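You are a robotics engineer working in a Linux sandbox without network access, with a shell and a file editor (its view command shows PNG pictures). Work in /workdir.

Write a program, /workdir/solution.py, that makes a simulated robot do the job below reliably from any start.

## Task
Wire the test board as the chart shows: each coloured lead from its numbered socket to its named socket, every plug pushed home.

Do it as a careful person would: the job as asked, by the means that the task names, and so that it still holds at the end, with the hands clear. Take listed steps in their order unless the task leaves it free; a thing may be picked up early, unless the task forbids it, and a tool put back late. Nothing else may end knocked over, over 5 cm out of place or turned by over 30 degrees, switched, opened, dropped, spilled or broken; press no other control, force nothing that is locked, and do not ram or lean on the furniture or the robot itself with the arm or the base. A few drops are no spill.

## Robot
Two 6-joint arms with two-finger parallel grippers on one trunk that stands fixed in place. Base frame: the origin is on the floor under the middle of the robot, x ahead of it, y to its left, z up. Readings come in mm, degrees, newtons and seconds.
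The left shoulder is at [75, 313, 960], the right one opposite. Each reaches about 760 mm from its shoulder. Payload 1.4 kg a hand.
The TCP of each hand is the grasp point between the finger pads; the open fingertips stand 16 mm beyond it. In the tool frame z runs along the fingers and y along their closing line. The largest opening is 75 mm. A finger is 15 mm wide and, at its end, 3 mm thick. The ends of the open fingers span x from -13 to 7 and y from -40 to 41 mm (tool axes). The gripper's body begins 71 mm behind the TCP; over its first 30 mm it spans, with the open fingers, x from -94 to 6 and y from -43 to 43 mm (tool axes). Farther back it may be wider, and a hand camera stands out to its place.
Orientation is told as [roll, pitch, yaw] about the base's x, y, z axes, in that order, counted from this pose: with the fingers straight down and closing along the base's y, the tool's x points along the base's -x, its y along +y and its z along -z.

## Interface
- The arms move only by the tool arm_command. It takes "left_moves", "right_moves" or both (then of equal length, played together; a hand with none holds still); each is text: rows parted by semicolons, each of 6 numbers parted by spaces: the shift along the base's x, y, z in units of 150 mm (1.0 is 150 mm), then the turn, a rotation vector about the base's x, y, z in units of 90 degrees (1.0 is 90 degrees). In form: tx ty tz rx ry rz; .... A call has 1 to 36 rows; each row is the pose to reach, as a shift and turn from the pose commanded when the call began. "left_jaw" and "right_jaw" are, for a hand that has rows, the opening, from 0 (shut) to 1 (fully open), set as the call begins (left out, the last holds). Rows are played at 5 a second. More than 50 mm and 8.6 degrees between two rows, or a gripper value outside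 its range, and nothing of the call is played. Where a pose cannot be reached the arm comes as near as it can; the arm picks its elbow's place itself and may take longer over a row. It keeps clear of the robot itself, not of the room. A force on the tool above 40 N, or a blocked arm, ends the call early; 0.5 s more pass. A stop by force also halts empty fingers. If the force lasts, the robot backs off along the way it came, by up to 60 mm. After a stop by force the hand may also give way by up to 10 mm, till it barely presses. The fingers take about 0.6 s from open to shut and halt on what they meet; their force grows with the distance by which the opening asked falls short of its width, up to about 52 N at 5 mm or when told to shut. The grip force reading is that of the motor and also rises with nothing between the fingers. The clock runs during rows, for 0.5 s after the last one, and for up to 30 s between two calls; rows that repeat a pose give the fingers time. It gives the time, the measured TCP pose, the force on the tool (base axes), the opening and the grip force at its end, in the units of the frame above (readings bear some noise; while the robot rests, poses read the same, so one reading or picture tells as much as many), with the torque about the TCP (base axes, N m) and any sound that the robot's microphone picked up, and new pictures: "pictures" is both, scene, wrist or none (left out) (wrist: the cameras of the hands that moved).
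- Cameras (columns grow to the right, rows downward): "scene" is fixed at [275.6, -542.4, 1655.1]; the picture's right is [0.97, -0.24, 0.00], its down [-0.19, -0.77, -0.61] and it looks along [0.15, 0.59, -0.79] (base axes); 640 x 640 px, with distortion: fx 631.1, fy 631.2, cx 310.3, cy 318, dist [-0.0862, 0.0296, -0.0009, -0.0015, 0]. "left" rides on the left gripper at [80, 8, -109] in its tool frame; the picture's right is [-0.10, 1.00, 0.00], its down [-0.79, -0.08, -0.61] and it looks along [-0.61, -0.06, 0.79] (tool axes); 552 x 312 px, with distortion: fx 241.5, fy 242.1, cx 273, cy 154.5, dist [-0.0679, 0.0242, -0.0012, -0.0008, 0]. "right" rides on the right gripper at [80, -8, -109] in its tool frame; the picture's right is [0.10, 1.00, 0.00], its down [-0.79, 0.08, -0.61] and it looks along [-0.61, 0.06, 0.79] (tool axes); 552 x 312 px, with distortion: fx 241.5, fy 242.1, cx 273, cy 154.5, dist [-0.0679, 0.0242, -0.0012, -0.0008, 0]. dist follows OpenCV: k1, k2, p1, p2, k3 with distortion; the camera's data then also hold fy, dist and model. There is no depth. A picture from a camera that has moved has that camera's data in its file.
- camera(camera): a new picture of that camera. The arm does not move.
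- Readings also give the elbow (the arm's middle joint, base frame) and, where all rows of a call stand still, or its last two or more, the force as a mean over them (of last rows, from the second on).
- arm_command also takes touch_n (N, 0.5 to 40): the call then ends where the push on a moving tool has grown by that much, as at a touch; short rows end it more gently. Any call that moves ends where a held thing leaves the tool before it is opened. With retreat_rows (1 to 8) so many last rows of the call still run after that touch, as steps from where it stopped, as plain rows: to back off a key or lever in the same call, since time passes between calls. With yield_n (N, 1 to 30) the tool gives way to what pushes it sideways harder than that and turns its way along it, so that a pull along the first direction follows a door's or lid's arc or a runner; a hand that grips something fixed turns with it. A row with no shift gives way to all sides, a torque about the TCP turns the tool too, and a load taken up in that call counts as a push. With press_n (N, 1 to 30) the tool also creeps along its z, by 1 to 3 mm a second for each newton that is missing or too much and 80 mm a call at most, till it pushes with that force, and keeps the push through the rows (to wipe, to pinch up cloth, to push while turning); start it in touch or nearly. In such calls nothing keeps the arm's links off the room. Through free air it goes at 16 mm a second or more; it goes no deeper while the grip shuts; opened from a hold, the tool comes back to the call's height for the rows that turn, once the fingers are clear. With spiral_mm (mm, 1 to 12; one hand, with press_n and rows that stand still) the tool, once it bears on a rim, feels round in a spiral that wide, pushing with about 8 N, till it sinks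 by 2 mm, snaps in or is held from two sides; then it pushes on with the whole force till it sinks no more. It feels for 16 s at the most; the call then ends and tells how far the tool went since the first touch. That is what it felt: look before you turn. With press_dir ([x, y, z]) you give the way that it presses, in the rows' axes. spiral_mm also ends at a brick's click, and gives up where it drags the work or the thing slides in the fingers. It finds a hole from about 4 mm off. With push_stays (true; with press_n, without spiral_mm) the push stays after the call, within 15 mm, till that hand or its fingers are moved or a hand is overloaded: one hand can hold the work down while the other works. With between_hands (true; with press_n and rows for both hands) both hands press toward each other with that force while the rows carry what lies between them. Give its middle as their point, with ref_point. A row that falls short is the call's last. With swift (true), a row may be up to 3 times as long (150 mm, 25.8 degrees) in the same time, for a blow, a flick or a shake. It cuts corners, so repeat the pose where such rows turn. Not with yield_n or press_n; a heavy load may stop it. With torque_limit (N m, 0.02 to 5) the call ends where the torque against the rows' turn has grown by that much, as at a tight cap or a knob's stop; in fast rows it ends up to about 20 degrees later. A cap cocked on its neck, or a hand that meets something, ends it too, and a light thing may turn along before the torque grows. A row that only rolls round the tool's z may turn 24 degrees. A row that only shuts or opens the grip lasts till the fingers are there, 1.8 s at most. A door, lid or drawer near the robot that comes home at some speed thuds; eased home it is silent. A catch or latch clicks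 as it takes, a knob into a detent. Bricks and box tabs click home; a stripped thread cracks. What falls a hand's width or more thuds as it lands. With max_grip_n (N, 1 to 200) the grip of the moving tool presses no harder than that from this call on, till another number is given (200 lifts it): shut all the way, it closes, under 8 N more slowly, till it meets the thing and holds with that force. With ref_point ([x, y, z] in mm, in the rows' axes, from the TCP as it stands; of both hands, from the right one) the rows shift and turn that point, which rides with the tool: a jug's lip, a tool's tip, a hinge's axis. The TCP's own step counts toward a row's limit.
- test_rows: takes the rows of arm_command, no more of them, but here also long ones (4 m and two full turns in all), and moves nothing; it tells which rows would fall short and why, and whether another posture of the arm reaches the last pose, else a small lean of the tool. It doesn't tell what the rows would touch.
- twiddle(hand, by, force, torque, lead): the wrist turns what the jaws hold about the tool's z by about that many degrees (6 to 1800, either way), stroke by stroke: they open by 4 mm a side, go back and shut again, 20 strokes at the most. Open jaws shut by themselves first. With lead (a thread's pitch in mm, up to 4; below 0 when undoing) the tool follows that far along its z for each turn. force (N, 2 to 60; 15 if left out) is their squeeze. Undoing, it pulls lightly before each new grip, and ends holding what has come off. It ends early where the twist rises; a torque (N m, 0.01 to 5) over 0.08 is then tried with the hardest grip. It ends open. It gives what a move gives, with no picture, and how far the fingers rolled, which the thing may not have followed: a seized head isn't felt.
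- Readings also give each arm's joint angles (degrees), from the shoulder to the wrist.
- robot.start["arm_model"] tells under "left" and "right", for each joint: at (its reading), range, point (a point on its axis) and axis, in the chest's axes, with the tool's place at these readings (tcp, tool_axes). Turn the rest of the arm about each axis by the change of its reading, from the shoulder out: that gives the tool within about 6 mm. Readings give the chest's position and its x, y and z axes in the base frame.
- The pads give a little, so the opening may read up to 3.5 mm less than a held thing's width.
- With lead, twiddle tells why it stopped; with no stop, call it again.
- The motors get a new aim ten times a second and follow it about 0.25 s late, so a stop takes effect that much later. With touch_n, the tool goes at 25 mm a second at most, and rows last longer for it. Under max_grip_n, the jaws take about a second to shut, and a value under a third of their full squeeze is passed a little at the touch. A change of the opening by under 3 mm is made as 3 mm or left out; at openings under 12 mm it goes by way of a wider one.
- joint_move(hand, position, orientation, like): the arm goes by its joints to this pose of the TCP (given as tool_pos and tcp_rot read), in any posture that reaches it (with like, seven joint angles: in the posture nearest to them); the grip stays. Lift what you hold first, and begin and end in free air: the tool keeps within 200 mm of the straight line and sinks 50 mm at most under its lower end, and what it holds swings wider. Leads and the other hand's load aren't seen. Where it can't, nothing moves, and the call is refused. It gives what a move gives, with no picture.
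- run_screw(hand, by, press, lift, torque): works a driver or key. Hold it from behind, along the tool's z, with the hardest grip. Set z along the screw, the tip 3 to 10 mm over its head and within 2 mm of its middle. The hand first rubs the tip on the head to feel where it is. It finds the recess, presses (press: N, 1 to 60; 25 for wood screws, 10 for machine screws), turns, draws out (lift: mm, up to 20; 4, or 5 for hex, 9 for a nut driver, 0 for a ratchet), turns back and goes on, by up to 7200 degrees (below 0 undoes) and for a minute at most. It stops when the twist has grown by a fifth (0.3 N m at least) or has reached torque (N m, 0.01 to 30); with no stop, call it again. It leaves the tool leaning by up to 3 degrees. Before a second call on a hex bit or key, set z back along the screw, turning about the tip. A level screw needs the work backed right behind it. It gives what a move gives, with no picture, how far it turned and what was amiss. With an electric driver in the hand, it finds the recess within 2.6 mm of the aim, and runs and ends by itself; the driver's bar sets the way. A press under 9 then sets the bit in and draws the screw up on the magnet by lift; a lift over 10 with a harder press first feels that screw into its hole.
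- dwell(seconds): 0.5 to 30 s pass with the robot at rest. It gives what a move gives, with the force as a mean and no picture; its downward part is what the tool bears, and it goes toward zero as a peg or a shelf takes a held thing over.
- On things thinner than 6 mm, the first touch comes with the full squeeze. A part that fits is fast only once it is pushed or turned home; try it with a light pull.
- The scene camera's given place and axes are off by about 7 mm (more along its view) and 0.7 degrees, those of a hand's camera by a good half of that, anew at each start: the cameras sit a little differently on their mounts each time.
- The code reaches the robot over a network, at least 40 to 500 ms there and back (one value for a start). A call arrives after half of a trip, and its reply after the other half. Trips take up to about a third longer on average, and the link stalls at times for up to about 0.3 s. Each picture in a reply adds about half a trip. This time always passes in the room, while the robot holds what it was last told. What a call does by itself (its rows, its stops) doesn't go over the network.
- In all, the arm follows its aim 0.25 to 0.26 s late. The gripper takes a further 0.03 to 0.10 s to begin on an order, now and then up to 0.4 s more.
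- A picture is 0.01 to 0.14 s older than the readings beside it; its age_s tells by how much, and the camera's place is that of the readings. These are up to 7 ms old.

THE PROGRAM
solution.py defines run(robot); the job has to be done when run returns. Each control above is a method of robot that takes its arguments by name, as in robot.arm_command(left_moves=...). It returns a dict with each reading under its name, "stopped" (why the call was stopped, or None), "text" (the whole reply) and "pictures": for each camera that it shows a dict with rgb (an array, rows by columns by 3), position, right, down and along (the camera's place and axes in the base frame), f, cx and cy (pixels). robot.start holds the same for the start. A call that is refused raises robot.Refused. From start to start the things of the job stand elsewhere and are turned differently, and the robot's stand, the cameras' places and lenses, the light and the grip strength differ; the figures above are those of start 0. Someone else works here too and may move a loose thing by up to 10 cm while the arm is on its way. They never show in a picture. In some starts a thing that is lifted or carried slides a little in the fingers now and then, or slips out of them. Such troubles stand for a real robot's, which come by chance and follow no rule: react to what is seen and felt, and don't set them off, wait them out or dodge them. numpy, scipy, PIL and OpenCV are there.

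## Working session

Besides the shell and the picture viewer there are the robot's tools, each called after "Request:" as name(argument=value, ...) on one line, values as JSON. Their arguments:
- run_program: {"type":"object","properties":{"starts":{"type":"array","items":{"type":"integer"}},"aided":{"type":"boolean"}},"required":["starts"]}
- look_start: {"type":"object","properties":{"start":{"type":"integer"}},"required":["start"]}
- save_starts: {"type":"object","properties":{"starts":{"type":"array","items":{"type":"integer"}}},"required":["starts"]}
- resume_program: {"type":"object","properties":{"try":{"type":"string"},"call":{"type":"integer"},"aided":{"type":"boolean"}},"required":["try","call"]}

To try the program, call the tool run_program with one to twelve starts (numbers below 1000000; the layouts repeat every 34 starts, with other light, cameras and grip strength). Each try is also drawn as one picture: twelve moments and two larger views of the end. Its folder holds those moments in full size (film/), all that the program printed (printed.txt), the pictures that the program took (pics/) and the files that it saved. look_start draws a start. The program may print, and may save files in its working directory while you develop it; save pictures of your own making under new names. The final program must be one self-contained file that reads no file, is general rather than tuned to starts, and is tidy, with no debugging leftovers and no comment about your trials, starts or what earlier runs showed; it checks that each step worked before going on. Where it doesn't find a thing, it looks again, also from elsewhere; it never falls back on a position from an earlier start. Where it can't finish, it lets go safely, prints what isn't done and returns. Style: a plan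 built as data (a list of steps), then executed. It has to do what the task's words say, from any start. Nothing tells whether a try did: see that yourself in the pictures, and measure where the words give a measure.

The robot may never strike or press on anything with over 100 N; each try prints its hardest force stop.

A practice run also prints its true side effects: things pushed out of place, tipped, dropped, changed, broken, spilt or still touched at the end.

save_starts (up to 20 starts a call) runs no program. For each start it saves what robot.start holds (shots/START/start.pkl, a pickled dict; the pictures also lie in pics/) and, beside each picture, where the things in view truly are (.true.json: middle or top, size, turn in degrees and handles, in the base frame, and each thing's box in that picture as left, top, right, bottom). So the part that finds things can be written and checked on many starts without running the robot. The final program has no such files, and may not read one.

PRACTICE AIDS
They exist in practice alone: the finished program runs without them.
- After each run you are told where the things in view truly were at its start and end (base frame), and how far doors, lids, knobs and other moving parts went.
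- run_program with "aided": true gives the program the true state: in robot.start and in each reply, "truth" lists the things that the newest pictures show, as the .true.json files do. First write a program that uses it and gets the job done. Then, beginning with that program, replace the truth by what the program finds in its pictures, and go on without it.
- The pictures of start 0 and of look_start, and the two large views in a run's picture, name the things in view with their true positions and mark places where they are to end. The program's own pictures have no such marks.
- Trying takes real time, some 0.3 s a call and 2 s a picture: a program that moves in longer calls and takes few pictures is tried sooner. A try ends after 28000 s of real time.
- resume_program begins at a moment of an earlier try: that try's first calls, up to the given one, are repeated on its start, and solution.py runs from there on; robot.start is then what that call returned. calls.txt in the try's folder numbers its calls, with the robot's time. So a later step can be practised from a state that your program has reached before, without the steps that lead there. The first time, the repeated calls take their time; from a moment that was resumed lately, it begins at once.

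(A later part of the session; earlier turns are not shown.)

```bash
cd /workdir && cat src/d_motion.py src/e_survey.py
```

```text
# ---------------------------------------------------------------- motion

# Balls (x, y, z, radius) that cover the gripper in the tool's frame; a finger's y counts from its pad.
FINGER_BALLS = np.array([(-2, 1.5, 9, 7.5), (-6, 3, -4, 11), (-11, 6, -20, 16), (-14, 10, -44, 22), (-42, 8, -46, 17),
                         (-72, 8, -58, 18)], float)
PALM_BALLS = np.array([(x, y, -82, 30) for x in (-18, -70) for y in (-22, 22)] +
                      [(-44, 0, -120, 35), (-44, 0, -166, 42), (92, 0, -120, 22), (55, 0, -112, 12), (20, 0, -110, 15)], float)
WORLD = Pose(np.zeros(3), np.eye(3))
FURNITURE = {"table": (WORLD, (-500, -2000, 0), (2000, 2000, TABLE_Z)), "stand": (WORLD, (-500, -480, 840), (150, 480, 900))}
CLEAR = 25.0


def between(hand, start, goal, part, by_joints):
    if by_joints:
        first, last = joints(hand, start)[0], joints(hand, goal)[0]
        return forward(hand, first + (last - first) * part)[0]
    return Pose(start.p + (goal.p - start.p) * part, rotmat(rotvec(goal.R @ start.R.T) * part) @ start.R)


def gap(first, second):
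    return (dist(first[:, None, :3], second[:, :3]) - first[:, 3:] - second[:, 3]).min()


def box_gap(box, balls):
    frame, low, high = box
    local = (balls[:, :3] - frame.p) @ frame.R
    return (dist(local, np.clip(local, low, high)) - balls[:, 3]).min()


def gripper_balls(pose, width):
    finger = FINGER_BALLS + [0, width / 2, 0, 0]
    balls = np.r_[finger, finger * [1, -1, 1, 1], PALM_BALLS]
    return np.c_[place(pose, balls[:, :3]), balls[:, 3]]


class Arm:
    """What is known of one arm: its joint offsets, its flex under its weight, its camera's mount, its load."""

    def __init__(self, hand):
        self.hand = hand
        self.offset, self.flex = np.zeros(6), np.zeros(6)
        self.mount = self.seen_mount = None
        self.white, self.crisp = None, 1.0  # how its camera shows white paper, and edges
        self.hanging = np.zeros(3)  # from the fingers to the free end of a lead

    def balls(self, pose, width):
        """Balls that cover the arm and the lead that hangs from it."""
        _, axes, (_, upper, elbow, fore, wrist, _) = forward(self.hand, joints(self.hand, pose)[0])
        motor = SIDE[self.hand] * axes[4]
        parts = np.linspace(0, 1, 6)[:, None]
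        links = np.r_[upper + parts[1:] * (elbow - upper), elbow + parts * (fore - elbow),
                      [(fore + wrist) / 2 + 35 * motor, wrist + 68 * motor]]
        lead = pose.p + np.arange(dist(self.hanging), 70, -30)[:, None] * unit(self.hanging)
        return np.r_[gripper_balls(pose, width), np.c_[links, [48] * 5 + [53] * 5 + [50, 50, 44]],
                     np.c_[lead, np.full(len(lead), 15)]]

    def slip(self, q):
        """How far the joints truly are beyond their readings."""
        tool, axes, places = forward(self.hand, q)
        lever = (axes * np.cross(place(tool, [0, 0, -120]) - places, -UP)).sum(1)
        return self.offset + self.flex * lever / 300

    def true(self, read):
        q = joints(self.hand, read)[0]
        return forward(self.hand, q + self.slip(q))[0]

    def command(self, pose):
        q = joints(self.hand, pose)[0]
        return forward(self.hand, q - self.slip(q - self.offset))[0]

    def room(self, *poses):
        """The least room left to a joint's limit at these poses; below 0 if one is out of reach."""
        least = np.inf
        for pose in poses:
            q, excess = joints(self.hand, pose)
            q = q - self.offset
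            least = min(least, (q - JOINT_RANGE[:, 0]).min(), (JOINT_RANGE[:, 1] - q).min(), -50 * excess or np.inf)
        return least


class Arms:
    """Drives both arms. Poses given and returned are true ones, as far as the arms' errors are known."""

    def __init__(self, robot):
        self.robot = robot
        self.readings = dict(robot.start)
        self.arm = {hand: Arm(hand) for hand in HANDS}
        self.sent = {hand: self.read(hand) for hand in HANDS}
        self.adrift = set()  # hands whose aim is in doubt since a stop
        self.boxes = dict(FURNITURE)
        self.cables = None  # a box in which a hand that goes sideways may catch on cables
        self.slack = lambda poses: np.inf  # of whatever ties the hands
        self.popped = False  # whether a plug may have come out
        self.chance = np.random.default_rng(0)

    def note(self, reply):
        self.readings.update(reply)
        self.popped |= "pop" in reply["text"]
        return reply

    def read(self, hand):
        turn = Rotation.from_euler("xyz", self.readings[hand + "_tcp_rot"], degrees=True)
        return Pose(np.array(self.readings[hand + "_tool_pos"], float), turn.as_matrix() @ DOWN)

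    def pose(self, hand):
        return self.arm[hand].true(self.read(hand))

    def aim(self, hand):
        return self.arm[hand].true(self.sent[hand])

    def width(self, hand):
        return self.readings[hand + "_gripper_width"]

    def force(self, hand):
        return np.array(self.readings[hand + "_contact_force"])

    def look(self, hand):
        picture, arm = self.note(self.robot.camera(camera=hand))["pictures"][hand], self.arm[hand]
        if arm.mount is None:
            camera = Pose(np.array(picture["position"], float),
                          np.array([picture["right"], picture["down"], picture["along"]], float).T)
            arm.mount = arm.seen_mount = fit_mount([picture], compose(inverse(self.read(hand)), camera))
        view = View(picture, compose(self.pose(hand), arm.mount), arm.white, arm.crisp)
        view.covered = hand_mask(view, self.pose(hand), self.width(hand))
        return view

    def play(self, paths, opening=None, **options):
        """Runs rows of poses, one list for each moving hand; tells whether all were played."""
        paths = {hand: [self.arm[hand].command(pose) for pose in path] for hand, path in paths.items()}
        for first in range(0, len(next(iter(paths.values()))), 24):
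            request = {}
            for hand, path in paths.items():
                start = self.sent[hand]
                rows = [np.r_[(pose.p - start.p) / 150, rotvec(pose.R @ start.R.T) / (np.pi / 2)]
                        for pose in path[first:first + 24]]
                request[hand + "_moves"] = "; ".join(" ".join(f"{v:.5f}" for v in row) for row in rows)
                if opening and hand in opening and first == 0:
                    request[hand + "_jaw"] = min(opening[hand] / OPEN, 1.0)
            try:
                reply = self.note(self.robot.arm_command(**request, **options))
            except self.robot.Refused as reason:
                raise Failed(f"a move was refused: {reason}")
            short = reply["stopped"] or "out of reach" in reply["text"]
            for hand, path in paths.items():
                self.sent[hand] = self.read(hand) if short else path[first:first + 24][-1]
            if short:
                self.adrift.update(paths)
                return False
        return True

    def move(self, goals, by_joints=False, step=40.0, rest=0, **options):
        """Takes hands to their goals along a straight line, or evenly in their joints."""
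        count = 1
        while True:
            paths = {hand: [between(hand, self.aim(hand), goal, k / count, by_joints) for k in range(count + 1)]
                     for hand, goal in goals.items()}
            excess = max(max(dist(b.p, a.p) / step, angle_of(b.R @ a.R.T) / min(7.5, step / 5))
                         for path in paths.values() for a, b in zip(path, path[1:]))
            if excess <= 1:
                return self.play({hand: path[1:] + path[-1:] * rest for hand, path in paths.items()}, **options)
            count = max(count + 1, int(count * excess))

    def margin(self, poses, nearer=None):
        """The room that is left, in mm, if hands stood at these poses: to joint limits, things and each other.

        nearer tells by how much the hands may come nearer than usual to a named box, or to each other.
        """
        nearer = nearer or {}
        least = min(4 * self.arm[hand].room(pose) for hand, pose in poses.items())
        if least < 0:
            return least - 100
        both = self.both(poses)
        balls = {hand: self.arm[hand].balls(both[hand], self.width(hand)) for hand in HANDS}
        moved = np.concatenate([balls[hand] for hand in poses])
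        return min(least, self.slack(both), gap(*balls.values()) + nearer.get("hands", 0),
                   *(box_gap(box, moved) + nearer.get(name, 0) for name, box in self.boxes.items()))

    def both(self, poses):
        return {hand: poses[hand] if hand in poses else self.aim(hand) for hand in HANDS}

    def cable_gap(self, poses):
        if not self.cables:
            return np.inf
        return min(box_gap(self.cables, gripper_balls(pose, self.width(hand))) for hand, pose in poses.items())

    def over_cables(self, poses, margin):
        """These poses, raised until the grippers are clear of the cables, or as far as there is room and slack."""
        room, slack = min(margin(poses), 10) - 1, min(self.slack(self.both(poses)), 45) - 1
        while self.cable_gap(poses) < 0:
            raised = {hand: shifted(pose, 15 * UP) for hand, pose in poses.items()}
            if margin(raised) < room or self.slack(self.both(raised)) < slack:
                break
            poses = raised
        return poses

    def route(self, start, goals, margin):
        """The legs of a way that keeps a margin, each as poses and whether to go by the joints; none if there is no way."""
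        def way(first, last):
            """Whether the straight way (False) or that by joints (True) is free; None if neither is."""
            length = max(dist(first[h].p, last[h].p) + 3 * angle_of(first[h].R @ last[h].R.T) for h in goals)
            parts = sorted(np.linspace(0, 1, int(length / 25) + 3), key=lambda part: abs(part - 0.5))
            for by_joints in (False, True):
                if all(margin({h: between(h, first[h], last[h], part, by_joints) for h in goals}) > need for part in parts):
                    return by_joints
            return None

        def detours():
            yield []
            for rise in (60, 120, 200):
                yield [{hand: shifted(poses[hand], rise * UP) for hand in goals} for poses in (start, goals)]
            for size in np.linspace(0.2, 2.0, 600):
                yield [{hand: Pose(middle.p + size * self.chance.normal([0, 30 * SIDE[hand], 20], 60),
                                   rotmat(self.chance.normal(0, 0.2 * size, 3)) @ middle.R)
                        for hand in goals for middle in [between(hand, start[hand], goals[hand], part, True)]}
                       for part in np.sort(self.chance.random(self.chance.integers(1, 3)))]

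        need = min(CLEAR, margin(start) - 4, margin(goals) - 4)
        for stops in detours():
            legs = list(zip([start] + stops, stops + [goals]))
            if all(margin(stop) > need for stop in stops) and all(way(*leg) is not None for leg in legs):
                return [(leg[1], way(*leg)) for leg in legs]
        return []

    def travel(self, goals, step=40.0, rest=2, **nearer):
        """Takes hands to their goals round all obstacles; among the cables they go straight up and down, if they can."""
        def margin(poses):
            return self.margin(poses, nearer)

        def wary(poses):
            return min(margin(poses), self.cable_gap(poses) + CLEAR + depth)

        if margin(goals) < 0:
            raise Failed("a pose is out of reach")
        start = {hand: self.aim(hand) for hand in goals}
        first, last = self.over_cables(start, margin), self.over_cables(goals, margin)
        depth = -min(self.cable_gap(first), self.cable_gap(last), 0)
        legs = self.route(first, last, wary)
        if legs:
            legs = [(first, False)] * (first is not start) + legs + [(goals, False)] * (last is not goals)
        legs = legs or self.route(start, goals, margin)
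        if not legs:
            raise Failed("no free way was found")
        if not all(self.move(poses, by_joints, step, rest * (poses is goals)) for poses, by_joints in legs):
            raise Failed("an arm was stopped on its way")
        self.realign(goals)

    def realign(self, goals):
        """A stop under load leaves the robot's own aim off the one that is kept here; in free air that shows."""
        for hand in self.adrift & set(goals):
            self.adrift.remove(hand)
            self.wait(0.5)
            self.sent[hand] = self.read(hand)
            self.move({hand: goals[hand]}, rest=1)

    def best(self, options, enough=CLEAR, at_least=0.0, **nearer):
        """Of options in order of liking, each a list of hand poses, the first with enough room, else the roomiest."""
        most, choice = at_least, None
        for option in options:
            least = np.inf
            for poses in option:
                least = min(least, self.margin(poses, nearer))
                if least <= most:
                    break
            if least > most:
                most, choice = least, option
            if most >= enough:
                break
        if choice is None:
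            raise Failed("no pose with room enough was found")
        return choice

    def wait(self, seconds):
        self.note(self.robot.dwell(seconds=seconds))

    def grip(self, hand, width, force=200, rows=4):
        self.play({hand: [self.aim(hand)] * rows}, opening={hand: width}, max_grip_n=force)
        return self.width(hand)

    def settle(self, hand, goal, within=0.6, tries=4):
        """Works against the joints' friction and sag until the tool reads at its goal, or bears on something."""
        for _ in range(tries):
            here, aim = self.pose(hand), self.aim(hand)
            if dist(goal.p, here.p) < within and angle_of(goal.R @ here.R.T) < 2 * within or dist(self.force(hand)) > 20:
                break
            turn = rotmat(0.7 * rotvec(goal.R @ here.R.T))
            self.move({hand: Pose(aim.p + 0.9 * (goal.p - here.p), turn @ aim.R)}, rest=2)


# ---------------------------------------------------------------- finding the board and the arms' errors

Sighting = namedtuple("Sighting", "hand read board")  # a tool reading, and the board in that camera's frame

GOOD_BOARD = 250.0
HOME = {hand: Pose(np.array([280.0, 430.0 * SIDE[hand], 1000.0]), pointing(0, 0)) for hand in HANDS}
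FLEX = np.array([0.0, 0.2, 0.6, 1.0, 1.0, 0.5])


def calibrate(arms, sightings):
    """Sets the arms' errors so that all sightings agree on one level board, and gives that board."""
    doubt = np.r_[0.5, 0.5, 0.6, 4, 4, 4, 0.6, 0.8, 0.8, 0.8, 0.3, 0.3, 0.3]
    mounts = {hand: arms.arm[hand].seen_mount for hand in HANDS if arms.arm[hand].seen_mount}
    middle = [NAMED_X / 2, 0, SOCKET_Z / 2]

    def apply(x):
        for (hand, mount), y in zip(mounts.items(), x[3:].reshape(len(mounts), -1) * doubt):
            arm = arms.arm[hand]
            arm.offset, arm.flex = y[:6], FLEX * (1 + y[6])
            arm.mount = Pose(mount.p + y[7:10], rotmat(np.radians(y[10:])) @ mount.R)
        return Pose(np.array([x[0], x[1], BOARD_Z]), rz(x[2]))

    def misfit(x):
        board, rows = apply(x), [x[3:], [x[2] / 5]]
        for hand, read, seen in sightings:
            seen = compose(compose(arms.arm[hand].true(read), arms.arm[hand].mount), seen)
            rows += [place(seen, middle) - place(board, middle), np.degrees(rotvec(seen.R @ board.R.T)) * 4]
        return np.concatenate(rows)

    start = np.r_[450.0, 50.0, 0.0, np.zeros(len(mounts) * len(doubt))]
    return apply(least_squares(misfit, least_squares(misfit, start).x, loss="soft_l1", f_scale=2.0).x)


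def aimed_at(target, R, distance, lead=0.3):
    """The tool pose whose camera has the target just clear of its fingertips."""
    return Pose(target - R @ (np.array([80.0, 0.0, -109.0]) + distance * unit([-lead, 0, 1])), R)


def survey(arms):
    """Shows the board to each hand's camera from several postures; gives the board."""
    sightings, board = [], None
    arms.travel(HOME)
    for hand in HANDS:
        s, whites, crisp = SIDE[hand], [], []
        places = [(330, 100 * s), (300, 20 * s), (380, 180 * s)]
        if board is not None:
            places.insert(0, (np.clip(board.p[0] - 110, 270, 380), s * np.clip(s * board.p[1] + 30, -40, 200)))
        for x, y in places:
            arms.travel(*arms.best([{hand: Pose(np.array([x, y, 1010.0]), pointing(-10 * s, tilt))}] for tilt in range(5, 45, 4)))
            view = arms.look(hand)
            seen, support = seek_board(view)
            if support > GOOD_BOARD:
                break
        else:
            raise Failed("the board was not found")
        for posture in (None, (0, 35, 240), (-45, 42, 260), (25, 15, 250), (-60, 10, 280), (0, 40, 200)):
            if posture:
                yaw, tilt, distance = posture
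                arms.travel(*arms.best([{hand: aimed_at(place(board, [50, s * y, 10]), pointing(s * yaw * k, tilt + more), distance)}]
                                       for k in (1, 0.5, 0, -1) for more in (0, 10, 20) for y in (0, 40, 80, 120)))
                view = arms.look(hand)
                seen, support = fit_board(view, board, 6.0)
            if support > GOOD_BOARD:
                sightings.append(Sighting(hand, arms.read(hand), compose(inverse(view.pose), seen)))
                board = calibrate(arms, sightings)
                whites += list(label_white(view, seen))
                crisp.append(crispness(view, seen))
        arms.arm[hand].white, arms.arm[hand].crisp = np.median(whites, 0), np.median(crisp)
        arms.travel({hand: HOME[hand]})
    return board


def study_chart(arms, board):
    """Looks at the chart until all its squares have been read; gives its pose and the leads that it asks for."""
    chart = Pose(place(board, [260, 0, -15]), board.R @ ry(CHART_LEAN))
    first = "left" if board.p[1] > 0 else "right"
    for hand in (first, OTHER[first]):
        for yaw, distance, lead in ((0, 520, 0.38), (0, 560, 0.34), (-15, 520, 0.38), (15, 520, 0.42), (0, 460, 0.36)):
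            target, facing = place(chart, [0, 0, 160]), heading(chart.R[:, 0]) + yaw
            arms.travel(*arms.best([{hand: aimed_at(target, pointing(facing - SIDE[hand] * turn, tilt), distance - less, lead)}]
                                   for less in (0, 50, 100) for turn in (0, 10, 20, 30) for tilt in (48, 40, 56)))
            seen, squares = read_chart(arms.look(hand), board)
            if np.isfinite(squares[..., 0]).sum() > SOCKETS:
                chart = seen
            leads = leads_of(squares)
            if leads:
                arms.travel({hand: HOME[hand]})
                return chart, leads
        arms.travel({hand: HOME[hand]})
    raise Failed("the chart could not be read")


def look_down(arms, hand, target, distance):
    """A picture of a place on the table, from as steeply above as the arm can."""
    toward = heading(target - shoulder(hand))
    arms.travel(*arms.best([{hand: aimed_at(target, pointing(toward + turn, tilt), distance)}]
                           for tilt in range(-10, 60, 5) for turn in (0, 30, -30, 90, -90)))
    return arms.look(hand)
```

```bash
cd /workdir && cat src/f_job.py src/g_pick.py
```

```text
# ---------------------------------------------------------------- holding a plug
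# A hold is the plug's pose in the tool's frame. The plugging hand holds a plug by its neck, the helper by its
# front, so that one can pass it to the other. A hold by the rear only serves to pass it to the helper.

PAD_CORNERS = np.array([(5.5, 0, -15), (5.5, 0, 16), (-8, 0, 16), (-13, 0, 6), (-26.5, 0, -14.5)])
PAD = np.concatenate([np.linspace(a, b, 30) for a, b in zip(PAD_CORNERS, PAD_CORNERS[1:])])
PAD_MIDDLE = np.array([-2.5, 0.0, 11.0])
GRIP_FORCE = 30.0
WIDE_SIDE, NARROW_SIDE = (14.3, 15.85), (12.4, 14.3)  # the opening that is read
WIDTHS = {"neck": WIDE_SIDE, "rear": (12.4, 21.0), "front": (12.4, 16.3)}


def hold_by(part, slant, depth):
    """The hold with the plug's tip slanted from the fingers toward the camera, and the fingertips depth past its axis."""
    tip = ry(slant) @ UP
    R = np.c_[[0, 1, 0], np.cross(tip, [0, 1, 0]), tip]
    past, along = PAD @ R[:, 1] * np.sign(slant), PAD @ tip
    axis = past.max() - depth
    near = np.abs(past - axis) < 3
    shoulder = along[near].min() + 5 if part == "front" else along[near].max() + 10
    return Pose(R @ [0, axis * np.sign(slant), shoulder], R)


def slant_of(hold):
    return np.degrees(np.arctan2(hold.R[0, 2], hold.R[2, 2]))


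def squared(hold):
    """A hold as the shut fingers make it: the plug midway between them and flat against their pads."""
    tip = unit(hold.R[:, 2] * [1, 0, 1])
    wide = np.array([0.0, np.sign(hold.R[1, 0]), 0.0])
    return Pose(hold.p * [1, 0, 1], np.c_[wide, np.cross(tip, wide), tip])


def grasp_of(plug, hold, flip=0):
    """The tool pose that has a plug, or that plug turned by flip about its axis, in a hold."""
    return compose(Pose(plug.p, plug.R @ rz(flip)), inverse(hold))


def pad_span(hold):
    """From where to where along a held plug, counted from its shoulder, the pads cross its axis."""
    pad = place(inverse(hold), PAD)
    off = dist(pad[:, :2])
    return np.percentile(pad[off < off.min() + 3, 2], [0, 100])


def crosswise(hold):
    """Whether the fingers are on the plug's wide faces."""
    return abs(hold.R[1, 0]) < 0.7


# ---------------------------------------------------------------- the job's state

CABLES_BOX = ((-70.0, -200.0, 0.0), (160.0, 200.0, 190.0))  # where the loops of the leads that are in may stand
BOARD_BOX = ((WOOD[0, 0], WOOD[0, 1], -15.0), (WOOD[1, 0], WOOD[1, 1], 55.0))
UPRIGHT = np.array([[0.0, 1.0, 0.0], [1.0, 0.0, 0.0], [0.0, 0.0, -1.0]])  # a seated plug's axes in the board's frame
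CABLE_LENGTH, BEND_RADIUS = 309.0, 18.0
STRETCHED, EASED = 245.0, 215.0  # between the boots of a lead that has little slack, and some more
SHORTEST_SPAN = 170.0  # between two hands; with less, the cable winds round their fingers
CLOSE_WORK = dict(board=100, table=100, hands=100)


class Job:
    """The bench as it was found, and how far the work has got."""

    def __init__(self, arms):
        self.arms = arms
        self.board = self.chart = self.leads = None
        self.views = []  # pictures of the table
        self.grips = {}  # for each hand that holds the lead in work: by which part of a plug
        self.holds = {}  # and how
        self.lead = None  # the lead in work
        self.seated = set()  # sockets that have their plug
        self.proud = set()  # and those among them in which it isn't quite home
        self.failures = defaultdict(list)  # for each lead, the actions that have failed
        arms.slack = self.slack

    def set_board(self, board):
        self.board = board
        self.arms.boxes["board"] = (board, *BOARD_BOX)
        self.arms.cables = (board, *CABLES_BOX)

    def set_chart(self, chart):
        self.chart = chart
        self.arms.boxes["chart"] = (chart, *CHART_CARD)

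    def board_in(self, view):
        """The board as a picture shows it, which takes out what is left of that arm's errors."""
        return fit_board(view, self.board, 2.0)[0]

    def cover_chart(self, view):
        view.cover_box(self.chart, CHART_CARD[0], np.r_[0, CHART_CARD[1][1:]])

    def whim(self):
        """A chance share in the cost of an option, so that what has failed is tried in another way."""
        return self.arms.chance.uniform(0, 20) * min(len(self.failures[self.lead]), 3)

    def plug_at(self, socket):
        return compose(self.board, Pose(mouth(socket), UPRIGHT))

    def ends_in(self, lead):
        return [socket for socket in (lead.named, lead.numbered) if socket in self.seated]

    def over_board(self, point, margin=0.0):
        x, y, _ = place(inverse(self.board), point)
        return WOOD[0, 0] - margin < x < WOOD[1, 0] + margin and abs(y) < WOOD[1, 1] + margin

    def plug_of(self, hand):
        return compose(self.arms.pose(hand), self.holds[hand])

    def boot(self, hand, pose):
        """Where the cable leaves the plug of a hand that stands at this pose."""
        return place(compose(pose, self.holds[hand]), BOOT_END * UP)

    def slack(self, poses):
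        """How much of the cable is to spare with the hands at these poses, and how far a free hand is from it."""
        ends = [compose(poses[hand], hold) for hand, hold in self.holds.items()]
        ends += [self.plug_at(socket) for socket in self.ends_in(self.lead)] if ends else []
        if len(ends) < 2:
            return np.inf
        first, second = (place(end, BOOT_END * UP) for end in ends[:2])
        way = unit(second - first)
        bends = np.arccos(np.clip([-ends[0].R[:, 2] @ way, ends[1].R[:, 2] @ way], -1, 1))
        spare = CABLE_LENGTH - dist(first, second) - BEND_RADIUS * (bends - np.sin(bends)).sum()
        free = [hand for hand in HANDS if hand not in self.holds]
        if not free:
            return min(spare, dist(first, second) - SHORTEST_SPAN)
        palm = np.c_[place(poses[free[0]], PALM_BALLS[:, :3]), PALM_BALLS[:, 3]]
        return min(spare, gap(np.c_[np.linspace(first, second, 8), np.full(8, 15)], palm))

    def has_plug(self, hand, part):
        low, high = WIDTHS[part]
        return low < self.arms.width(hand) < high

    def check_grips(self):
        for hand, part in self.grips.items():
            if not self.has_plug(hand, part):
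                raise Failed(f"the plug has slipped in the {hand} hand")

    def move(self, goals, **options):
        if not self.arms.move(goals, **options):
            raise Failed("a move was stopped")
        self.check_grips()

    def travel(self, goals, step=30.0, **options):
        self.arms.travel(goals, step, **options)
        self.check_grips()

    def take(self, hand, part, plug):
        """Shuts a hand on a plug, and tells whether it has it."""
        hold = squared(compose(inverse(self.arms.pose(hand)), plug))
        width = self.arms.grip(hand, 0.0, GRIP_FORCE, 7)
        if self.has_plug(hand, part):
            on_edge = NARROW_SIDE[0] < width < NARROW_SIDE[1]
            self.grips[hand], self.holds[hand] = part, Pose(hold.p, hold.R @ rz(90 * on_edge))
        return hand in self.grips

    def let_go(self, hand, width=34.0, back=0.0):
        self.grips.pop(hand, None)
        self.holds.pop(hand, None)
        self.arms.arm[hand].hanging = np.zeros(3)
        self.arms.grip(hand, width)
        if back:
            ways = [shifted(backed(self.arms.aim(hand), back * share), up * UP) for share in (1, 0.7, 0.4) for up in (0, 20, 40)]
            self.arms.move({hand: max(ways, key=lambda pose: min(self.arms.margin({hand: pose}, CLOSE_WORK), 10))}, step=18)

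    def watch(self, hand, **doubts):
        """Looks how the plug sits in a hand, more widely if it isn't as it was; gives the picture."""
        view, tool = self.arms.look(hand), self.arms.pose(hand)
        plug = held_plug(view, tool, self.holds[hand], **doubts)
        if plug.support < 22:
            other = held_plug(view, tool, self.holds[hand], across=3.0, along=6.0, slant=20.0)
            plug = other if other.support > plug.support + 18 else plug
        if plug.support > 20:
            self.holds[hand] = Pose(plug.pose.p, plug.pose.R if crosswise(plug.pose) else squared(plug.pose).R)
        return view


def backed(pose, by):
    return shifted(pose, -by * pose.R[:, 2])


def turned(pose, angle, about):
    """A pose swung about the vertical through a point."""
    return Pose(about + rz(angle) @ (pose.p - about), rz(angle) @ pose.R)


def facing(hand, point, turn, tilt, roll=0.0):
    """A tool pose at a point, its fingers turned by turn from straight away from the shoulder, toward the other arm."""
    return Pose(np.array(point, float), pointing(heading(point - shoulder(hand)) - SIDE[hand] * turn, tilt) @ rz(roll))


def liked(options):
    """Options that begin with their cost, the cheapest first and without it; those of endless cost are left out."""
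    return [rest for cost, *rest in sorted(options, key=lambda option: option[0]) if cost < np.inf]


def strain(arms, hand, pose):
    """A cost for a pose: how near it is to the joints' limits, and how far from where the arm is."""
    room = arms.arm[hand].room(pose)
    if room < 3:
        return np.inf
    return 2 * max(25 - room, 0) + dist(joints(hand, pose)[0], joints(hand, arms.aim(hand))[0]) / 8


def withdraw(job, hand):
    """Takes an empty hand home, first back out of any tight place."""
    arms = job.arms
    for _ in range(4):
        here = arms.aim(hand)
        if arms.margin({hand: here}) > 15:
            break
        ways = [shifted(backed(here, back), up * UP) for back, up in ((40, 0), (30, 25), (0, 40), (15, -30))]
        arms.move({hand: max(ways, key=lambda pose: arms.margin({hand: pose}))}, step=15)
    with suppress(Failed):
        arms.travel({hand: HOME[hand]})


def reach_in(job, hand, grasp, by):
    """Goes the last of the way to a grasp, from by before it, allowing for the arm's sag."""
    arms = job.arms
    job.move({hand: shifted(grasp, arms.aim(hand).p - arms.pose(hand).p)}, step=by / 3, rest=2)
    arms.settle(hand, grasp, 1.0, 2)


# ---------------------------------------------------------------- picking a lead off the table

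BESIDE_BOARD = [(-130, 250), (20, 250), (170, 250)]
ON_BOARD = [(70, 80), (-90, 80)]
BOARD_PARTS = [(*WOOD, 0.0), (*BAR[:, :2], SOCKET_Z), ((NAMED_X - 12, -165), (NAMED_X + 52, 165), SOCKET_Z)]  # corners and top
FARTHER_OFF = [(-130, 380), (40, 380), (200, 330), (110, 140), (0, 0), (-130, 140)]


def table_view(job, hand, target, distance):
    view = look_down(job.arms, hand, np.r_[target[:2], TABLE_Z], distance)
    job.cover_chart(view)
    return view


def scan_table(job, places):
    """Takes pictures of places beside the board's middle, on both sides."""
    job.views = []
    for hand in HANDS:
        for x, y in places:
            job.views.append(table_view(job, hand, place(job.board, [x, SIDE[hand] * y, 0]), 300))
        job.arms.travel({hand: HOME[hand]})


def nearer_hand(job, point):
    return "left" if point[1] > job.board.p[1] / 2 else "right"


def plugs_about(job, view, colour, middle, half, on_board):
    """The plugs of one colour that lie about a place: on the table, and if asked for, on the board.

    The lamps and the plugs that are in look much like them, so those places are left out.
    """
    plugs = [plug for plug in lying_plugs(view, colour, middle, half, TABLE_Z)
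             if not any(job.over_board(place(plug.pose, PLUG_MIDDLE) - behind * job.board.R[:, 0], -5) for behind in (0, 35))]
    for z in (BOARD_Z, BOARD_Z + SOCKET_Z) if on_board else ():
        for plug in lying_plugs(view, colour, middle, half, z, rough=True):
            spot = place(inverse(job.board), place(plug.pose, PLUG_MIDDLE))
            free = spot[0] < NAMED_X + 15 and all(dist(spot[:2], mouth(socket)[:2]) > 24 for socket in job.seated)
            plugs += [plug] if free and job.over_board(plug.pose.p, 20) else []
    return sorted(plugs, key=lambda plug: -plug.support)


def plugs_at(job, colour, point):
    """The poses of a lead's plugs that a new picture shows near a place."""
    hand = nearer_hand(job, point)
    job.arms.travel({OTHER[hand]: HOME[OTHER[hand]]})
    view = table_view(job, hand, point, 240)
    plugs = (plugs_about(job, view, colour, point, (150, 150), False)
             or [plug for plug in plugs_about(job, view, colour, point, (40, 40), True) if dist(plug.pose.p, point) < 25])
    return [plug.pose for plug in plugs[:2] if plug.support > 0.65 * plugs[0].support]


def find_lying(job, colour):
    """The plugs of a lead, as they lie now; looks all over the table and the board if they aren't where they were."""
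    middle = place(job.board, [30, 0, 0])
    for places in (None, BESIDE_BOARD + ON_BOARD, FARTHER_OFF):
        if places:
            scan_table(job, places)
        seen = [plug for view in job.views for plug in plugs_about(job, view, colour, middle, (330, 480), places)]
        for plug in sorted(seen, key=lambda plug: -plug.support)[:3 if places else 2]:
            plugs = plugs_at(job, colour, plug.pose.p)
            if plugs:
                return plugs
    raise Failed("it was not found")


def level(plug):
    """A lying plug's pose made exactly flat, its y up."""
    tip = unit(plug.R[:, 2] * [1, 1, 0])
    return plug_at(place(plug, PLUG_MIDDLE), tip, np.cross(UP, tip))


def table_grasp(plug, part, slant, skew):
    """The tool pose that takes a lying plug, with the fingers turned by skew from square to it."""
    grasp = grasp_of(level(plug), hold_by(part, slant, 4.5), 180 * (slant > 0))
    return turned(grasp, skew, place(grasp, PAD_MIDDLE))


def leeway(job, plug):
    """How much nearer than usual the fingers come to things at a lying plug."""
    return dict(table=20, board=70 if job.over_board(plug.p, 25) else 20)


def opening_for(skew):
    return 30.0 + abs(skew) / 3


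def strikes_board(job, grasp, opening):
    """Whether the fingertips would come down on the board, or on what is built on it."""
    tips = [(x, side * (opening / 2 + out), z) for side in (1, -1) for x, z in ((5.5, 16), (-8, 16), (-15, 3)) for out in (-3, 5)]
    tips = place(compose(inverse(job.board), grasp), tips)
    return any(((tips[:, :2] > low).all(1) & (tips[:, :2] < high).all(1) & (tips[:, 2] < top - 3)).any()
               for low, high, top in BOARD_PARTS)


def plan_pick(job, hand, plugs, part):
    """Which plug to take and how, or None; a hold by the front needs fingers that are nearly square to the plug."""
    exact = part == "front"
    slants = (-65, -75, -60, -85, 90, 100, 110, 80) + (() if exact else (-55, -50, -44, 120, 130, 136))
    skews = (0, 6, -6, 12, -12) if exact else (0, 12, -12, 24, -24, 35, -35, 42, -42)
    costs = [2 * k + 30 * job.over_board(plug.p, 25) + job.whim() for k, plug in enumerate(plugs)]
    ways = liked((cost + 3 * slants.index(slant) + abs(skew) + job.whim() / 3, plug, slant, skew)
                 for cost, plug in zip(costs, plugs) for slant in slants for skew in skews)
    most, choice = 0.0, None
    for way in ways:
        grasp = table_grasp(way[0], part, *way[1:])
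        room = min(job.arms.margin({hand: pose}, leeway(job, way[0])) for pose in (grasp, above(grasp)))
        if room > most and not strikes_board(job, grasp, opening_for(way[2])):
            most, choice = room, way
        if most > 16:
            break
    return choice


def above(grasp):
    return shifted(backed(grasp, 35), 20 * UP)


def grip_lying(job, hand, colour, part, plug, slant, skew):
    """Takes a plug where it lies."""
    arms = job.arms
    arms.grip(hand, opening_for(skew), rows=1)
    arms.travel({hand: above(table_grasp(plug, part, slant, skew))}, **leeway(job, plug))
    for doubt in (10, 2):
        closer = lying_near(arms.look(hand), plug, colour, doubt)
        if not closer:
            raise Failed("it is not where it was seen")
        plug = closer.pose
        grasp = table_grasp(plug, part, slant, skew)
        if doubt > 2:
            job.move({hand: shifted(grasp, 18 * UP)}, step=20, rest=3)
    arms.settle(hand, shifted(grasp, 18 * UP), 1.0, 1)
    reach_in(job, hand, grasp, 18)
    if not job.take(hand, part, turned(plug, skew, place(grasp, PAD_MIDDLE))):
        raise Failed("its plug was missed")


def rake(job, hand, plug):
    """Draws a plug that is too far off toward the board's side with the fingertips; gives about where it ends."""
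    arms, middle = job.arms, place(plug, PLUG_MIDDLE) * [1, 1, 0] + (TABLE_Z + 3) * UP
    way = unit((place(job.board, [0, SIDE[hand] * 290, 0]) - middle) * [1, 1, 0])

    def stroke(R):
        corners = np.array([(x, y, 16) for x in (5.5, -8) for y in (-8, 8)]) @ R.T
        lowest = corners[corners[:, 2] < corners[:, 2].min() + 2].mean(0)
        return [{hand: Pose(middle - lowest + by * way + up * UP, R)} for by, up in ((-26, 35), (-26, 0), (80, 0), (90, 45))]

    arms.grip(hand, 13.0)
    stops = arms.best((stroke(facing(hand, middle, turn, tilt, roll).R) for roll in sorted(range(-100, 101, 20), key=abs)
                       for tilt in range(40, 71, 5) for turn in (0, 15)), enough=12, table=10, board=10)
    arms.travel(stops[0])
    arms.settle(hand, stops[0][hand], 1.0, 2)
    sag = arms.aim(hand).p - arms.pose(hand).p
    for stop in stops[1:]:
        job.move({hand: shifted(stop[hand], sag)}, step=10)
    return middle + 80 * way


def bring_nearer(job, hand, colour, plugs):
    """Moves a plug to where the hand can take it squarely; gives about where it ends."""
    arms, way = job.arms, plan_pick(job, hand, plugs, "rear")
    if not way:
        return rake(job, hand, min(plugs, key=lambda plug: dist(plug.p, shoulder(hand))))
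    grip_lying(job, hand, colour, "rear", *way)
    start, plug = arms.aim(hand), job.plug_of(hand)
    options = []
    for x, y, turn in itertools.product((-20, 20, -60), (260, 300), range(-60, 61, 15)):
        laid = Pose(place(job.board, [x, SIDE[hand] * y, -8]), rz(turn) @ plug.R)
        options.append((abs(turn) + strain(arms, hand, table_grasp(laid, "front", -65, 0)), grasp_of(laid, job.holds[hand])))
    goal = arms.best(([{hand: pose}] for pose, in liked(options)), enough=16, table=20, board=15)[0][hand]
    job.move({hand: shifted(start, 40 * UP)}, step=15)
    job.travel({hand: shifted(goal, 40 * UP)}, step=20, board=30)
    job.move({hand: shifted(goal, 2 * UP)}, step=12, rest=1)
    job.let_go(hand, back=50)
    return goal.p


def hoist(job, hand):
    """Lifts a plug; if all its lead is free, straight up, and shakes off any other that has caught on it."""
    arms, start = job.arms, job.arms.aim(hand)
    job.move({hand: shifted(start, 60 * UP)}, step=12)
    if job.ends_in(job.lead):
        return
    for z, nearest in ((1000.0, 260.0), (1260.0, 380.0)):
        tops = [start.p + share * (shoulder(hand) - start.p) for share in (0, 0.1, 0.2, -0.2, 0.3, -0.4)]
        tops = [np.array([max(x, nearest), y, z]) for x, y, _ in tops]
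        job.travel(*arms.best([{hand: pose}] for top in tops for pose in easy_on_cable(job, hand, top, -UP)[:3]), step=25, board=30)
    strokes = [(0, 0, 25), (0, 0, -22)] * 3 + [(0, 20, 20), (0, -20, -18)] * 2 + [(0, 0, 0)] * 3
    arms.play({hand: [shifted(arms.aim(hand), stroke) for stroke in strokes]}, swift=True)
    job.check_grips()
    arms.arm[hand].hanging = -LEAD_LENGTH * UP


def pick_up(job, step):
    """Takes a lead by one plug: the helper by its front, or the plugging hand as it can."""
    lead, plugging = step.lead, step.hand
    plugs = find_lying(job, lead.colour)
    parts = {plugging: "rear", OTHER[plugging]: "front"}
    for _ in range(4):
        near = plugging if job.over_board(plugs[0].p, 25) else nearer_hand(job, plugs[0].p)
        for hand in (near, OTHER[near]):
            way = plan_pick(job, hand, plugs, parts[hand])
            if way:
                job.arms.travel({OTHER[hand]: HOME[OTHER[hand]]})
                grip_lying(job, hand, lead.colour, parts[hand], *way)
                return hoist(job, hand)
        laid = bring_nearer(job, nearer_hand(job, plugs[0].p), lead.colour, plugs)
        plugs = plugs_at(job, lead.colour, laid) or find_lying(job, lead.colour)
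    raise Failed("it could not be brought within reach")


def put_down(job, hand):
    """Lays what a hand holds of a lead out on the table, or on the board if its other end is plugged in."""
    arms, s, anchors = job.arms, SIDE[hand], job.ends_in(job.lead)
    job.grips.pop(hand, None)
    if anchors:
        stops = [(place(job.board, [-90, mouth(anchors[0])[1] + s * 40, 60]), (1, 0, 1))]
    else:
        x, y = max(job.board.p[0] - 90, 310), job.board.p[1]
        stops = [((x + 170, y + s * 400, 1160), -UP), ((x + 90, y + s * 335, 970), (1, s, -2)),
                 ((x, y + s * 250, 790), (2, s, 0))]
    for count, (stop, way) in enumerate(stops):
        arms.arm[hand].hanging = -LEAD_LENGTH * UP * (count == 0 and not anchors)
        arms.travel(*arms.best(([{hand: pose}] for pose in easy_on_cable(job, hand, np.array(stop), way)), enough=12), step=25)
    job.let_go(hand, back=60)
```

```bash
cd /workdir && cat src/h_pass.py src/j_plan.py
```

```text
# ---------------------------------------------------------------- passing a plug from hand to hand

LEAD_LENGTH = 365.0  # from the fingers to the plug that hangs from them
STAGE = np.array([420.0, 0.0, 1320.0])  # where a lead is hung from: between the arms, high over the board
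LEAST_CROSS_SLANT = 90
SHARPEST_BEND = 125  # a cable that bends further comes back between plug and finger
ON_FINGERS = 18.0  # a hand that shuts no further than this has met the other's fingers
SIDELONG = np.array([90, 75, 102, 60])  # rolls of the plugging hand that let a cable fall over its inner finger


def bend(hold, pose, way):
    """How far the cable has to bend, from a hand at this pose, to run a given way."""
    return np.degrees(np.arccos(np.clip(-pose.R @ hold.R[:, 2] @ unit(way), -1, 1)))


def easy_on_cable(job, hand, point, way, rolls=range(-120, 121, 30)):
    """Poses of a hand at a point, first the easy ones in which its cable leaves the given way."""
    poses = [facing(hand, point, *angles) for angles in itertools.product(range(-60, 61, 20), (20, 40, 60, 80, 95, 110), rolls)]
    return [pose for pose, in liked((strain(job.arms, hand, pose) + bend(job.holds[hand], pose, way) / 2, pose) for pose in poses)]


def meeting_points(job, taker):
    """Places for the hands to meet at, each with the way that the cable runs from there.

    They are high enough for a lead to hang free, or over its seated end, with little slack.
    """
    anchors = job.ends_in(job.lead)
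    if not anchors:
        return [(STAGE - [x, 0, z], -UP) for z in (60, 100, 140) for x in (0, 40, -40)]
    boot = place(job.plug_at(anchors[0]), BOOT_END * UP)
    ways = unit([(x, y, -1) for x in (0, 0.25, 0.5, 0.75) for y in np.arange(-1, 1.1, 0.25)])
    points = [(boot - STRETCHED * way, way) for way in ways]
    return sorted(points, key=lambda point: dist(point[0][:2], [440, 20 * SIDE[taker]]) + 1.5 * dist(point[0][:2], boot[:2]))[:20]


def meeting(job, taker, wanted):
    """Poses of both hands in which the taker has the giver's plug in the wanted hold, and doesn't pinch its cable.

    A lead that hangs free is always taken with the same roll: turning its plug over would curl the cable.
    """
    arms, giver = job.arms, OTHER[taker]
    given, wary = job.holds[giver], take_from_helper in job.failures[job.lead][-1:]
    flips = [flip for flip in (0, 180) if (given.R @ rz(flip))[2, :2] @ wanted.R[2, :2] < 0.15]
    rolls = {roll: job.whim() + 0.4 * abs(roll - 90 * SIDE[taker]) * (not job.ends_in(job.lead)) for roll in range(-105, 106, 15)}
    options = []
    for rank, (point, way) in enumerate(meeting_points(job, taker)):
        whim = job.whim()
        for turn, tilt, roll in itertools.product(range(-30, 91, 12), range(0, 121, 12), rolls):
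            grasp = facing(taker, point, turn, tilt, roll)
            sag, (ahead, aside, _) = bend(wanted, grasp, way), way @ grasp.R
            pinch = 50 * (abs(aside) > 0.55 and (ahead > 0.05 or wary))
            cost = 3 * rank + sag / 2 + pinch + whim + rolls[roll] + strain(arms, taker, grasp) if sag < SHARPEST_BEND else np.inf
            holds = [grasp_of(compose(grasp, wanted), given, flip) for flip in flips if cost < np.inf]
            options += [(cost + strain(arms, giver, hold), hold, grasp) for hold in holds]
        if sum(option[0] < 110 for option in options) > 30:
            break
    return arms.best(([{giver: hold, taker: backed(grasp, by)} for by in (0, 70)] for hold, grasp in liked(options)),
                     at_least=14, hands=30)[0]


def hand_over(job, taker, part, wanted):
    """One hand takes the plug that the other holds, which then lets go."""
    arms, giver = job.arms, OTHER[taker]
    job.watch(giver, across=1.5, along=3.0, slant=8.0)
    across, (rear, front) = crosswise(job.holds[giver]) != crosswise(wanted), pad_span(job.holds[giver])
    opening, away = 26.0 if across else 30.0, 1 if part == "neck" else -1
    clearance = np.clip(-rear - 7 + 1.5 * across, -1, 3) if part == "neck" else np.clip(front / 2 + 5, 0, 2)
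    wanted = backed(wanted, -away * clearance)
    arms.grip(taker, opening, rows=1)
    if job.ends_in(job.lead):
        job.travel({taker: HOME[taker]}, rest=0)
    poses = meeting(job, taker, wanted)
    if job.ends_in(job.lead):
        job.travel({giver: poses[giver]}, step=25, rest=0)
    job.travel({giver: poses[giver], taker: backed(poses[taker], 70)}, step=25)
    job.watch(giver, slant=4.0)
    more = 0.0
    for _ in range(2):
        plug = job.plug_of(giver)
        flip = min((0, 180), key=lambda flip: angle_of(grasp_of(plug, wanted, flip).R @ poses[taker].R.T))
        for doubt, depth, by in ((14, 4.0, 25), (3, 2.0, 0)):
            seen = plug_near(arms.look(taker), plug, job.lead.colour, doubt, depth, 2.0)
            if not seen:
                raise Failed("the plug was not seen in the other hand")
            plug = seen.pose
            grasp = grasp_of(backed(plug, away * more), wanted, flip)
            if by:
                job.move({taker: backed(grasp, by)}, step=20, rest=3)
        reach_in(job, taker, grasp, 25)
        if job.take(taker, part, plug):
            hanging = arms.arm[giver].hanging
            job.let_go(giver, opening, back=70)
            arms.arm[taker].hanging = hanging
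            return job.check_grips()
        more = 2.0 * (arms.width(taker) > ON_FINGERS) - 2.5 * (arms.width(taker) < WIDE_SIDE[0])
        job.let_go(taker, opening, back=60)
    raise Failed("the plug could not be handed over")


def give_to_helper(job, step):
    wanted = hold_by("front", 95, 6)
    hand_over(job, OTHER[step.hand], "front", Pose(wanted.p, wanted.R @ rz(90 * crosswise(job.holds[step.hand]))))


def take_from_helper(job, step):
    hand_over(job, step.hand, "neck", step.hold)
    job.watch(step.hand, across=1.0, along=3.0, slant=3.0)
    if job.ends_in(step.lead):
        job.travel({OTHER[step.hand]: HOME[OTHER[step.hand]]})


# ---------------------------------------------------------------- catching the hanging end

def hang_lead(job, hand, swing):
    """The plugging hand holds its lead up, swung round by about this much; gives where the other plug should hang."""
    arms = job.arms
    arms.arm[hand].hanging = -LEAD_LENGTH * UP
    poses = easy_on_cable(job, hand, STAGE + [0, 20 * SIDE[hand], 0], -UP, SIDE[hand] * SIDELONG)
    if swing:
        poses.sort(key=lambda pose: angle_of(pose.R @ (rz(swing) @ arms.aim(hand).R).T))
    job.travel(*arms.best(([{hand: pose}] for pose in poses), hands=200), step=25)
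    return place(job.plug_of(hand), (BOOT_END - BEND_RADIUS) * UP) - (CABLE_LENGTH + 5) * UP


def face_hanging(job, hand, middle, turns, back):
    """Turns a hand's camera on a place in the air, from one of several sides; gives the turn that it took."""
    poses = [(turn, facing(hand, middle, turn, tilt)) for tilt in (75, 85, 60) for turn in turns]
    poses = [(turn, Pose(pose.p - pose.R @ [-0.2 * back, 0, back], pose.R)) for turn, pose in poses]
    goal = job.arms.best([{hand: pose}] for _, pose in poses)[0]
    job.travel(goal)
    return next(turn for turn, pose in poses if pose is goal[hand])


def look_for_hanging(job, hand, middle, half):
    """A new picture, and the hanging plug in it or None. The chart's white squares look much like a white plug."""
    view = job.arms.look(hand)
    if job.lead.colour == "white":
        job.cover_chart(view)
    return view, hanging_plug(view, job.lead.colour, middle, half)


def still_plug(job, hand, middle, half):
    """Watches a hanging plug until it has stopped swinging; gives the last picture and the plug, or None for it."""
    sights = []
    for count in range(14):
        view, plug = look_for_hanging(job, hand, middle, half)
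        if not plug:
            break
        sights.append(unit(place(plug.pose, PLUG_MIDDLE) - view.pose.p))
        if count % 2 == 0:
            time.sleep(job.arms.chance.uniform(0, 0.4))
        elif dist(*sights[-2:]) * dist(plug.pose.p, view.pose.p) < 1.2:
            break
        else:
            job.arms.wait(5.0)
    return view, plug


def find_hanging(job, hand, middle):
    """Finds the hanging plug from two sides, whose lines of sight have to meet about under the other hand; else None."""
    job.arms.grip(hand, OPEN, rows=1)
    for turns, higher, back in (((-30, 45), 15, 100), ((45, -30), 30, 130), ((5, 25), 110, 130)):
        first_turn = face_hanging(job, hand, middle + higher * UP, turns, back)
        view, first = still_plug(job, hand, middle + higher * UP, (0.7 * back, 0.45 * back))
        if not first:
            continue
        sight = place(first.pose, PLUG_MIDDLE) - view.pose.p
        far = dist((middle - view.pose.p)[:2])
        near = view.pose.p + sight * np.clip(dist(sight[:2]), far - 35, far + 35) / dist(sight[:2])
        face_hanging(job, hand, near, [turn for turn in (10, 20, 0, 45, -30) if abs(turn - first_turn) > 28], 55)
        other, second = look_for_hanging(job, hand, near, (30, 40))
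        if second:
            plug = plug_from([view, other], [first.pose, second.pose])
            found = place(plug, PLUG_MIDDLE)
            if dist(np.cross(found - view.pose.p, unit(sight))) < 8 and dist((found - middle)[:2]) < 90:
                return plug
    return None


def hanging_grasp(job, hand, plug):
    """The tool pose that takes a hanging plug by its front, or None. Across its narrow side, the fingers must not point down it."""
    arms = job.arms
    grasps = [(abs(slant - 100) / 2 + flip % 180 / 5, grasp_of(plug, hold_by("front", slant, 8), flip))
              for flip in range(0, 360, 90) for slant in range(LEAST_CROSS_SLANT if flip % 180 else 76, 121, 7)]
    grasps = liked((cost + strain(arms, hand, grasp), grasp) for cost, grasp in grasps)
    with suppress(Failed):
        return arms.best(([{hand: backed(grasp, by)} for by in (0, 60)] for grasp, in grasps
                          if arms.margin({hand: backed(grasp, 60)}, dict(hands=25)) > 0), hands=100)[0][hand]


def try_catch(job, hand, plug):
    """Goes for a hanging plug; tells whether the hand has it in a hold from which it can be handed over."""
    arms, grasp = job.arms, hanging_grasp(job, hand, plug)
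    if not grasp:
        return False
    arms.grip(hand, 40.0, rows=1)
    job.travel({hand: backed(grasp, 60)}, hands=25)
    job.move({hand: backed(grasp, 28)}, step=20, rest=3)
    closer = plug_near(arms.look(hand), plug, job.lead.colour, 6, 1.0)
    if not closer:
        return False
    reach_in(job, hand, compose(compose(closer.pose, inverse(plug)), grasp), 28)
    if not job.take(hand, "front", closer.pose):
        return False
    return not crosswise(job.holds[hand]) or slant_of(job.holds[hand]) > LEAST_CROSS_SLANT - 6


def catch(job, step):
    """The helper takes the plug that hangs from the plugging hand, which turns the lead if that doesn't work."""
    arms, holder, hand = job.arms, step.hand, OTHER[step.hand]
    for swing in SIDE[holder] * np.array([0, 50, 45, -130, 45]):
        plug = find_hanging(job, hand, hang_lead(job, holder, swing))
        if plug:
            arms.arm[holder].hanging = place(plug, PLUG_MIDDLE) - arms.pose(holder).p
            if try_catch(job, hand, plug):
                arms.arm[holder].hanging = np.zeros(3)
                return
        job.let_go(hand, 40.0, back=100)
        withdraw(job, hand)
    raise Failed("the hanging plug could not be taken")


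# ---------------------------------------------------------------- the plan

# A step is due when so many ends of its lead are plugged in, and the hands hold it by just these parts.
# Its hand is the plugging hand, which is to bring a plug to the socket in that hold.
Step = namedtuple("Step", "action lead hand socket hold ends grips")

FAILURES_PER_LEAD = 9


def plugging_hand(job, lead):
    """The hand that reaches a lead's sockets better."""
    def cost(hand):
        sockets = (lead.named, lead.numbered)
        return sum(abs(job.plug_at(socket).p[1] - shoulder(hand)[1]) - 20 * neck_hold(job, hand, socket)[1] for socket in sockets)

    return min(HANDS, key=cost)


def hindrance(order):
    """How much the leads that are in stand in the way of each named socket when its turn comes."""
    total = 0.0
    for count, lead in enumerate(order):
        places = [(other.numbered.index - lead.named.index, other.named.index - lead.named.index) for other in order[:count]]
        total += sum(2 * (near == 0) + (near * far < 0) for near, far in places) ** 2
        total += 0.001 * count * abs(2 * lead.named.index + 1 - SOCKETS)
    return total


def make_plan(job):
    """The steps for all leads. Those after a lead's seventh undo mishaps."""
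    plan = []
    for lead in min(itertools.permutations(job.leads), key=hindrance):
        hand = plugging_hand(job, lead)
        helper = OTHER[hand]
        first, second = ((lead, hand, socket, neck_hold(job, hand, socket)[0]) for socket in (lead.named, lead.numbered))
        plan += [Step(pick_up, *first, 0, {}),
                 Step(give_to_helper, *first, 0, {hand: "rear"}),
                 Step(take_from_helper, *first, 0, {helper: "front"}),
                 Step(catch, *first, 0, {hand: "neck"}),
                 Step(plug_in, *first, 0, {hand: "neck", helper: "front"})]
        for end in (second, first):
            plan += [Step(take_from_helper, *end, 1, {helper: "front"}),
                     Step(plug_in, *end, 1, {hand: "neck"}),
                     Step(give_to_helper, *end, 1, {hand: "rear"}),
                     Step(pull_out, *end, 1, {}),
                     Step(pick_up, *end, 1, {}),
                     Step(press_again, *end, 2, {})]
    return plan


def is_due(job, step):
    failed = job.failures[step.lead]
    if len(failed) >= FAILURES_PER_LEAD or step.ends == 1 and not step.grips and failed[-2:] == [step.action] * 2:
        return False
    return ((step.ends, step.grips) == (len(job.ends_in(step.lead)), job.grips) and (step.lead == job.lead or not job.grips)
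            and (step.socket not in job.seated or step.socket in job.proud and step.ends == 2))


def regroup(job, first, let_all_go):
    """After a failure: frees the hands that have no good hold, and lifts a lead that is still held clear of the board."""
    arms = job.arms
    job.grips = {hand: part.replace("neck", "rear") for hand, part in job.grips.items()}
    if len(job.grips) == 2:
        job.grips = {hand: part for hand, part in job.grips.items() if job.has_plug(hand, part)}
    if len(job.grips) == 2:
        with suppress(Failed):
            job.travel(*arms.best([{hand: shifted(arms.aim(hand), [-x, 0, max(z - arms.aim(first).p[2], 0)]) for hand in HANDS}]
                                  for z in (1160, 1080, 1000) for x in (0, 60, 120)), step=25)
        job.let_go(first)
    for hand in (first, OTHER[first]):
        if hand in job.grips and not let_all_go and job.has_plug(hand, job.grips[hand]):
            continue
        if hand in job.grips and arms.width(hand) > 1.5 and len(job.ends_in(job.lead)) < 2:
            withdraw(job, OTHER[hand])
            with suppress(Failed):
                put_down(job, hand)
        job.let_go(hand)
    for hand in sorted(HANDS, key=lambda hand: hand in job.grips):
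        if hand not in job.grips:
            withdraw(job, hand)
        elif not job.ends_in(job.lead) and arms.aim(hand).p[2] < 1150:
            with suppress(Failed):
                hoist(job, hand)


def execute(job, plan):
    """Runs whichever step is due first, until none is."""
    while True:
        if job.arms.popped and not job.grips:
            inspect(job)
        step = next((step for step in plan if is_due(job, step)), None)
        if step is None and not job.grips:
            return
        if step is None:
            regroup(job, "left", True)
            continue
        job.lead = step.lead
        try:
            step.action(job, step)
        except Failed as reason:
            print(f"{step.lead.colour} lead: {reason}")
            failed = job.failures[step.lead]
            failed.append(step.action)
            regroup(job, step.hand, failed[-3:] == [step.action] * 3)


def wire(job):
    job.set_board(survey(job.arms))
    chart, job.leads = study_chart(job.arms, job.board)
    job.set_chart(chart)
    scan_table(job, BESIDE_BOARD)
    plan = make_plan(job)
    for _ in range(3):
        execute(job, plan)
        if inspect(job):
            return


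def run(robot):
    job = Job(Arms(robot))
    try:
        wire(job)
    except Failed as reason:
        print(f"stopped: {reason}")
    with suppress(Failed):
        regroup(job, "left", True)
    missing = [lead.colour for lead in job.leads if not {lead.named, lead.numbered} <= job.seated - job.proud] if job.leads else COLOURS
    print(f"not done: the leads in {', '.join(missing)}" if missing else "all leads are plugged in")
```

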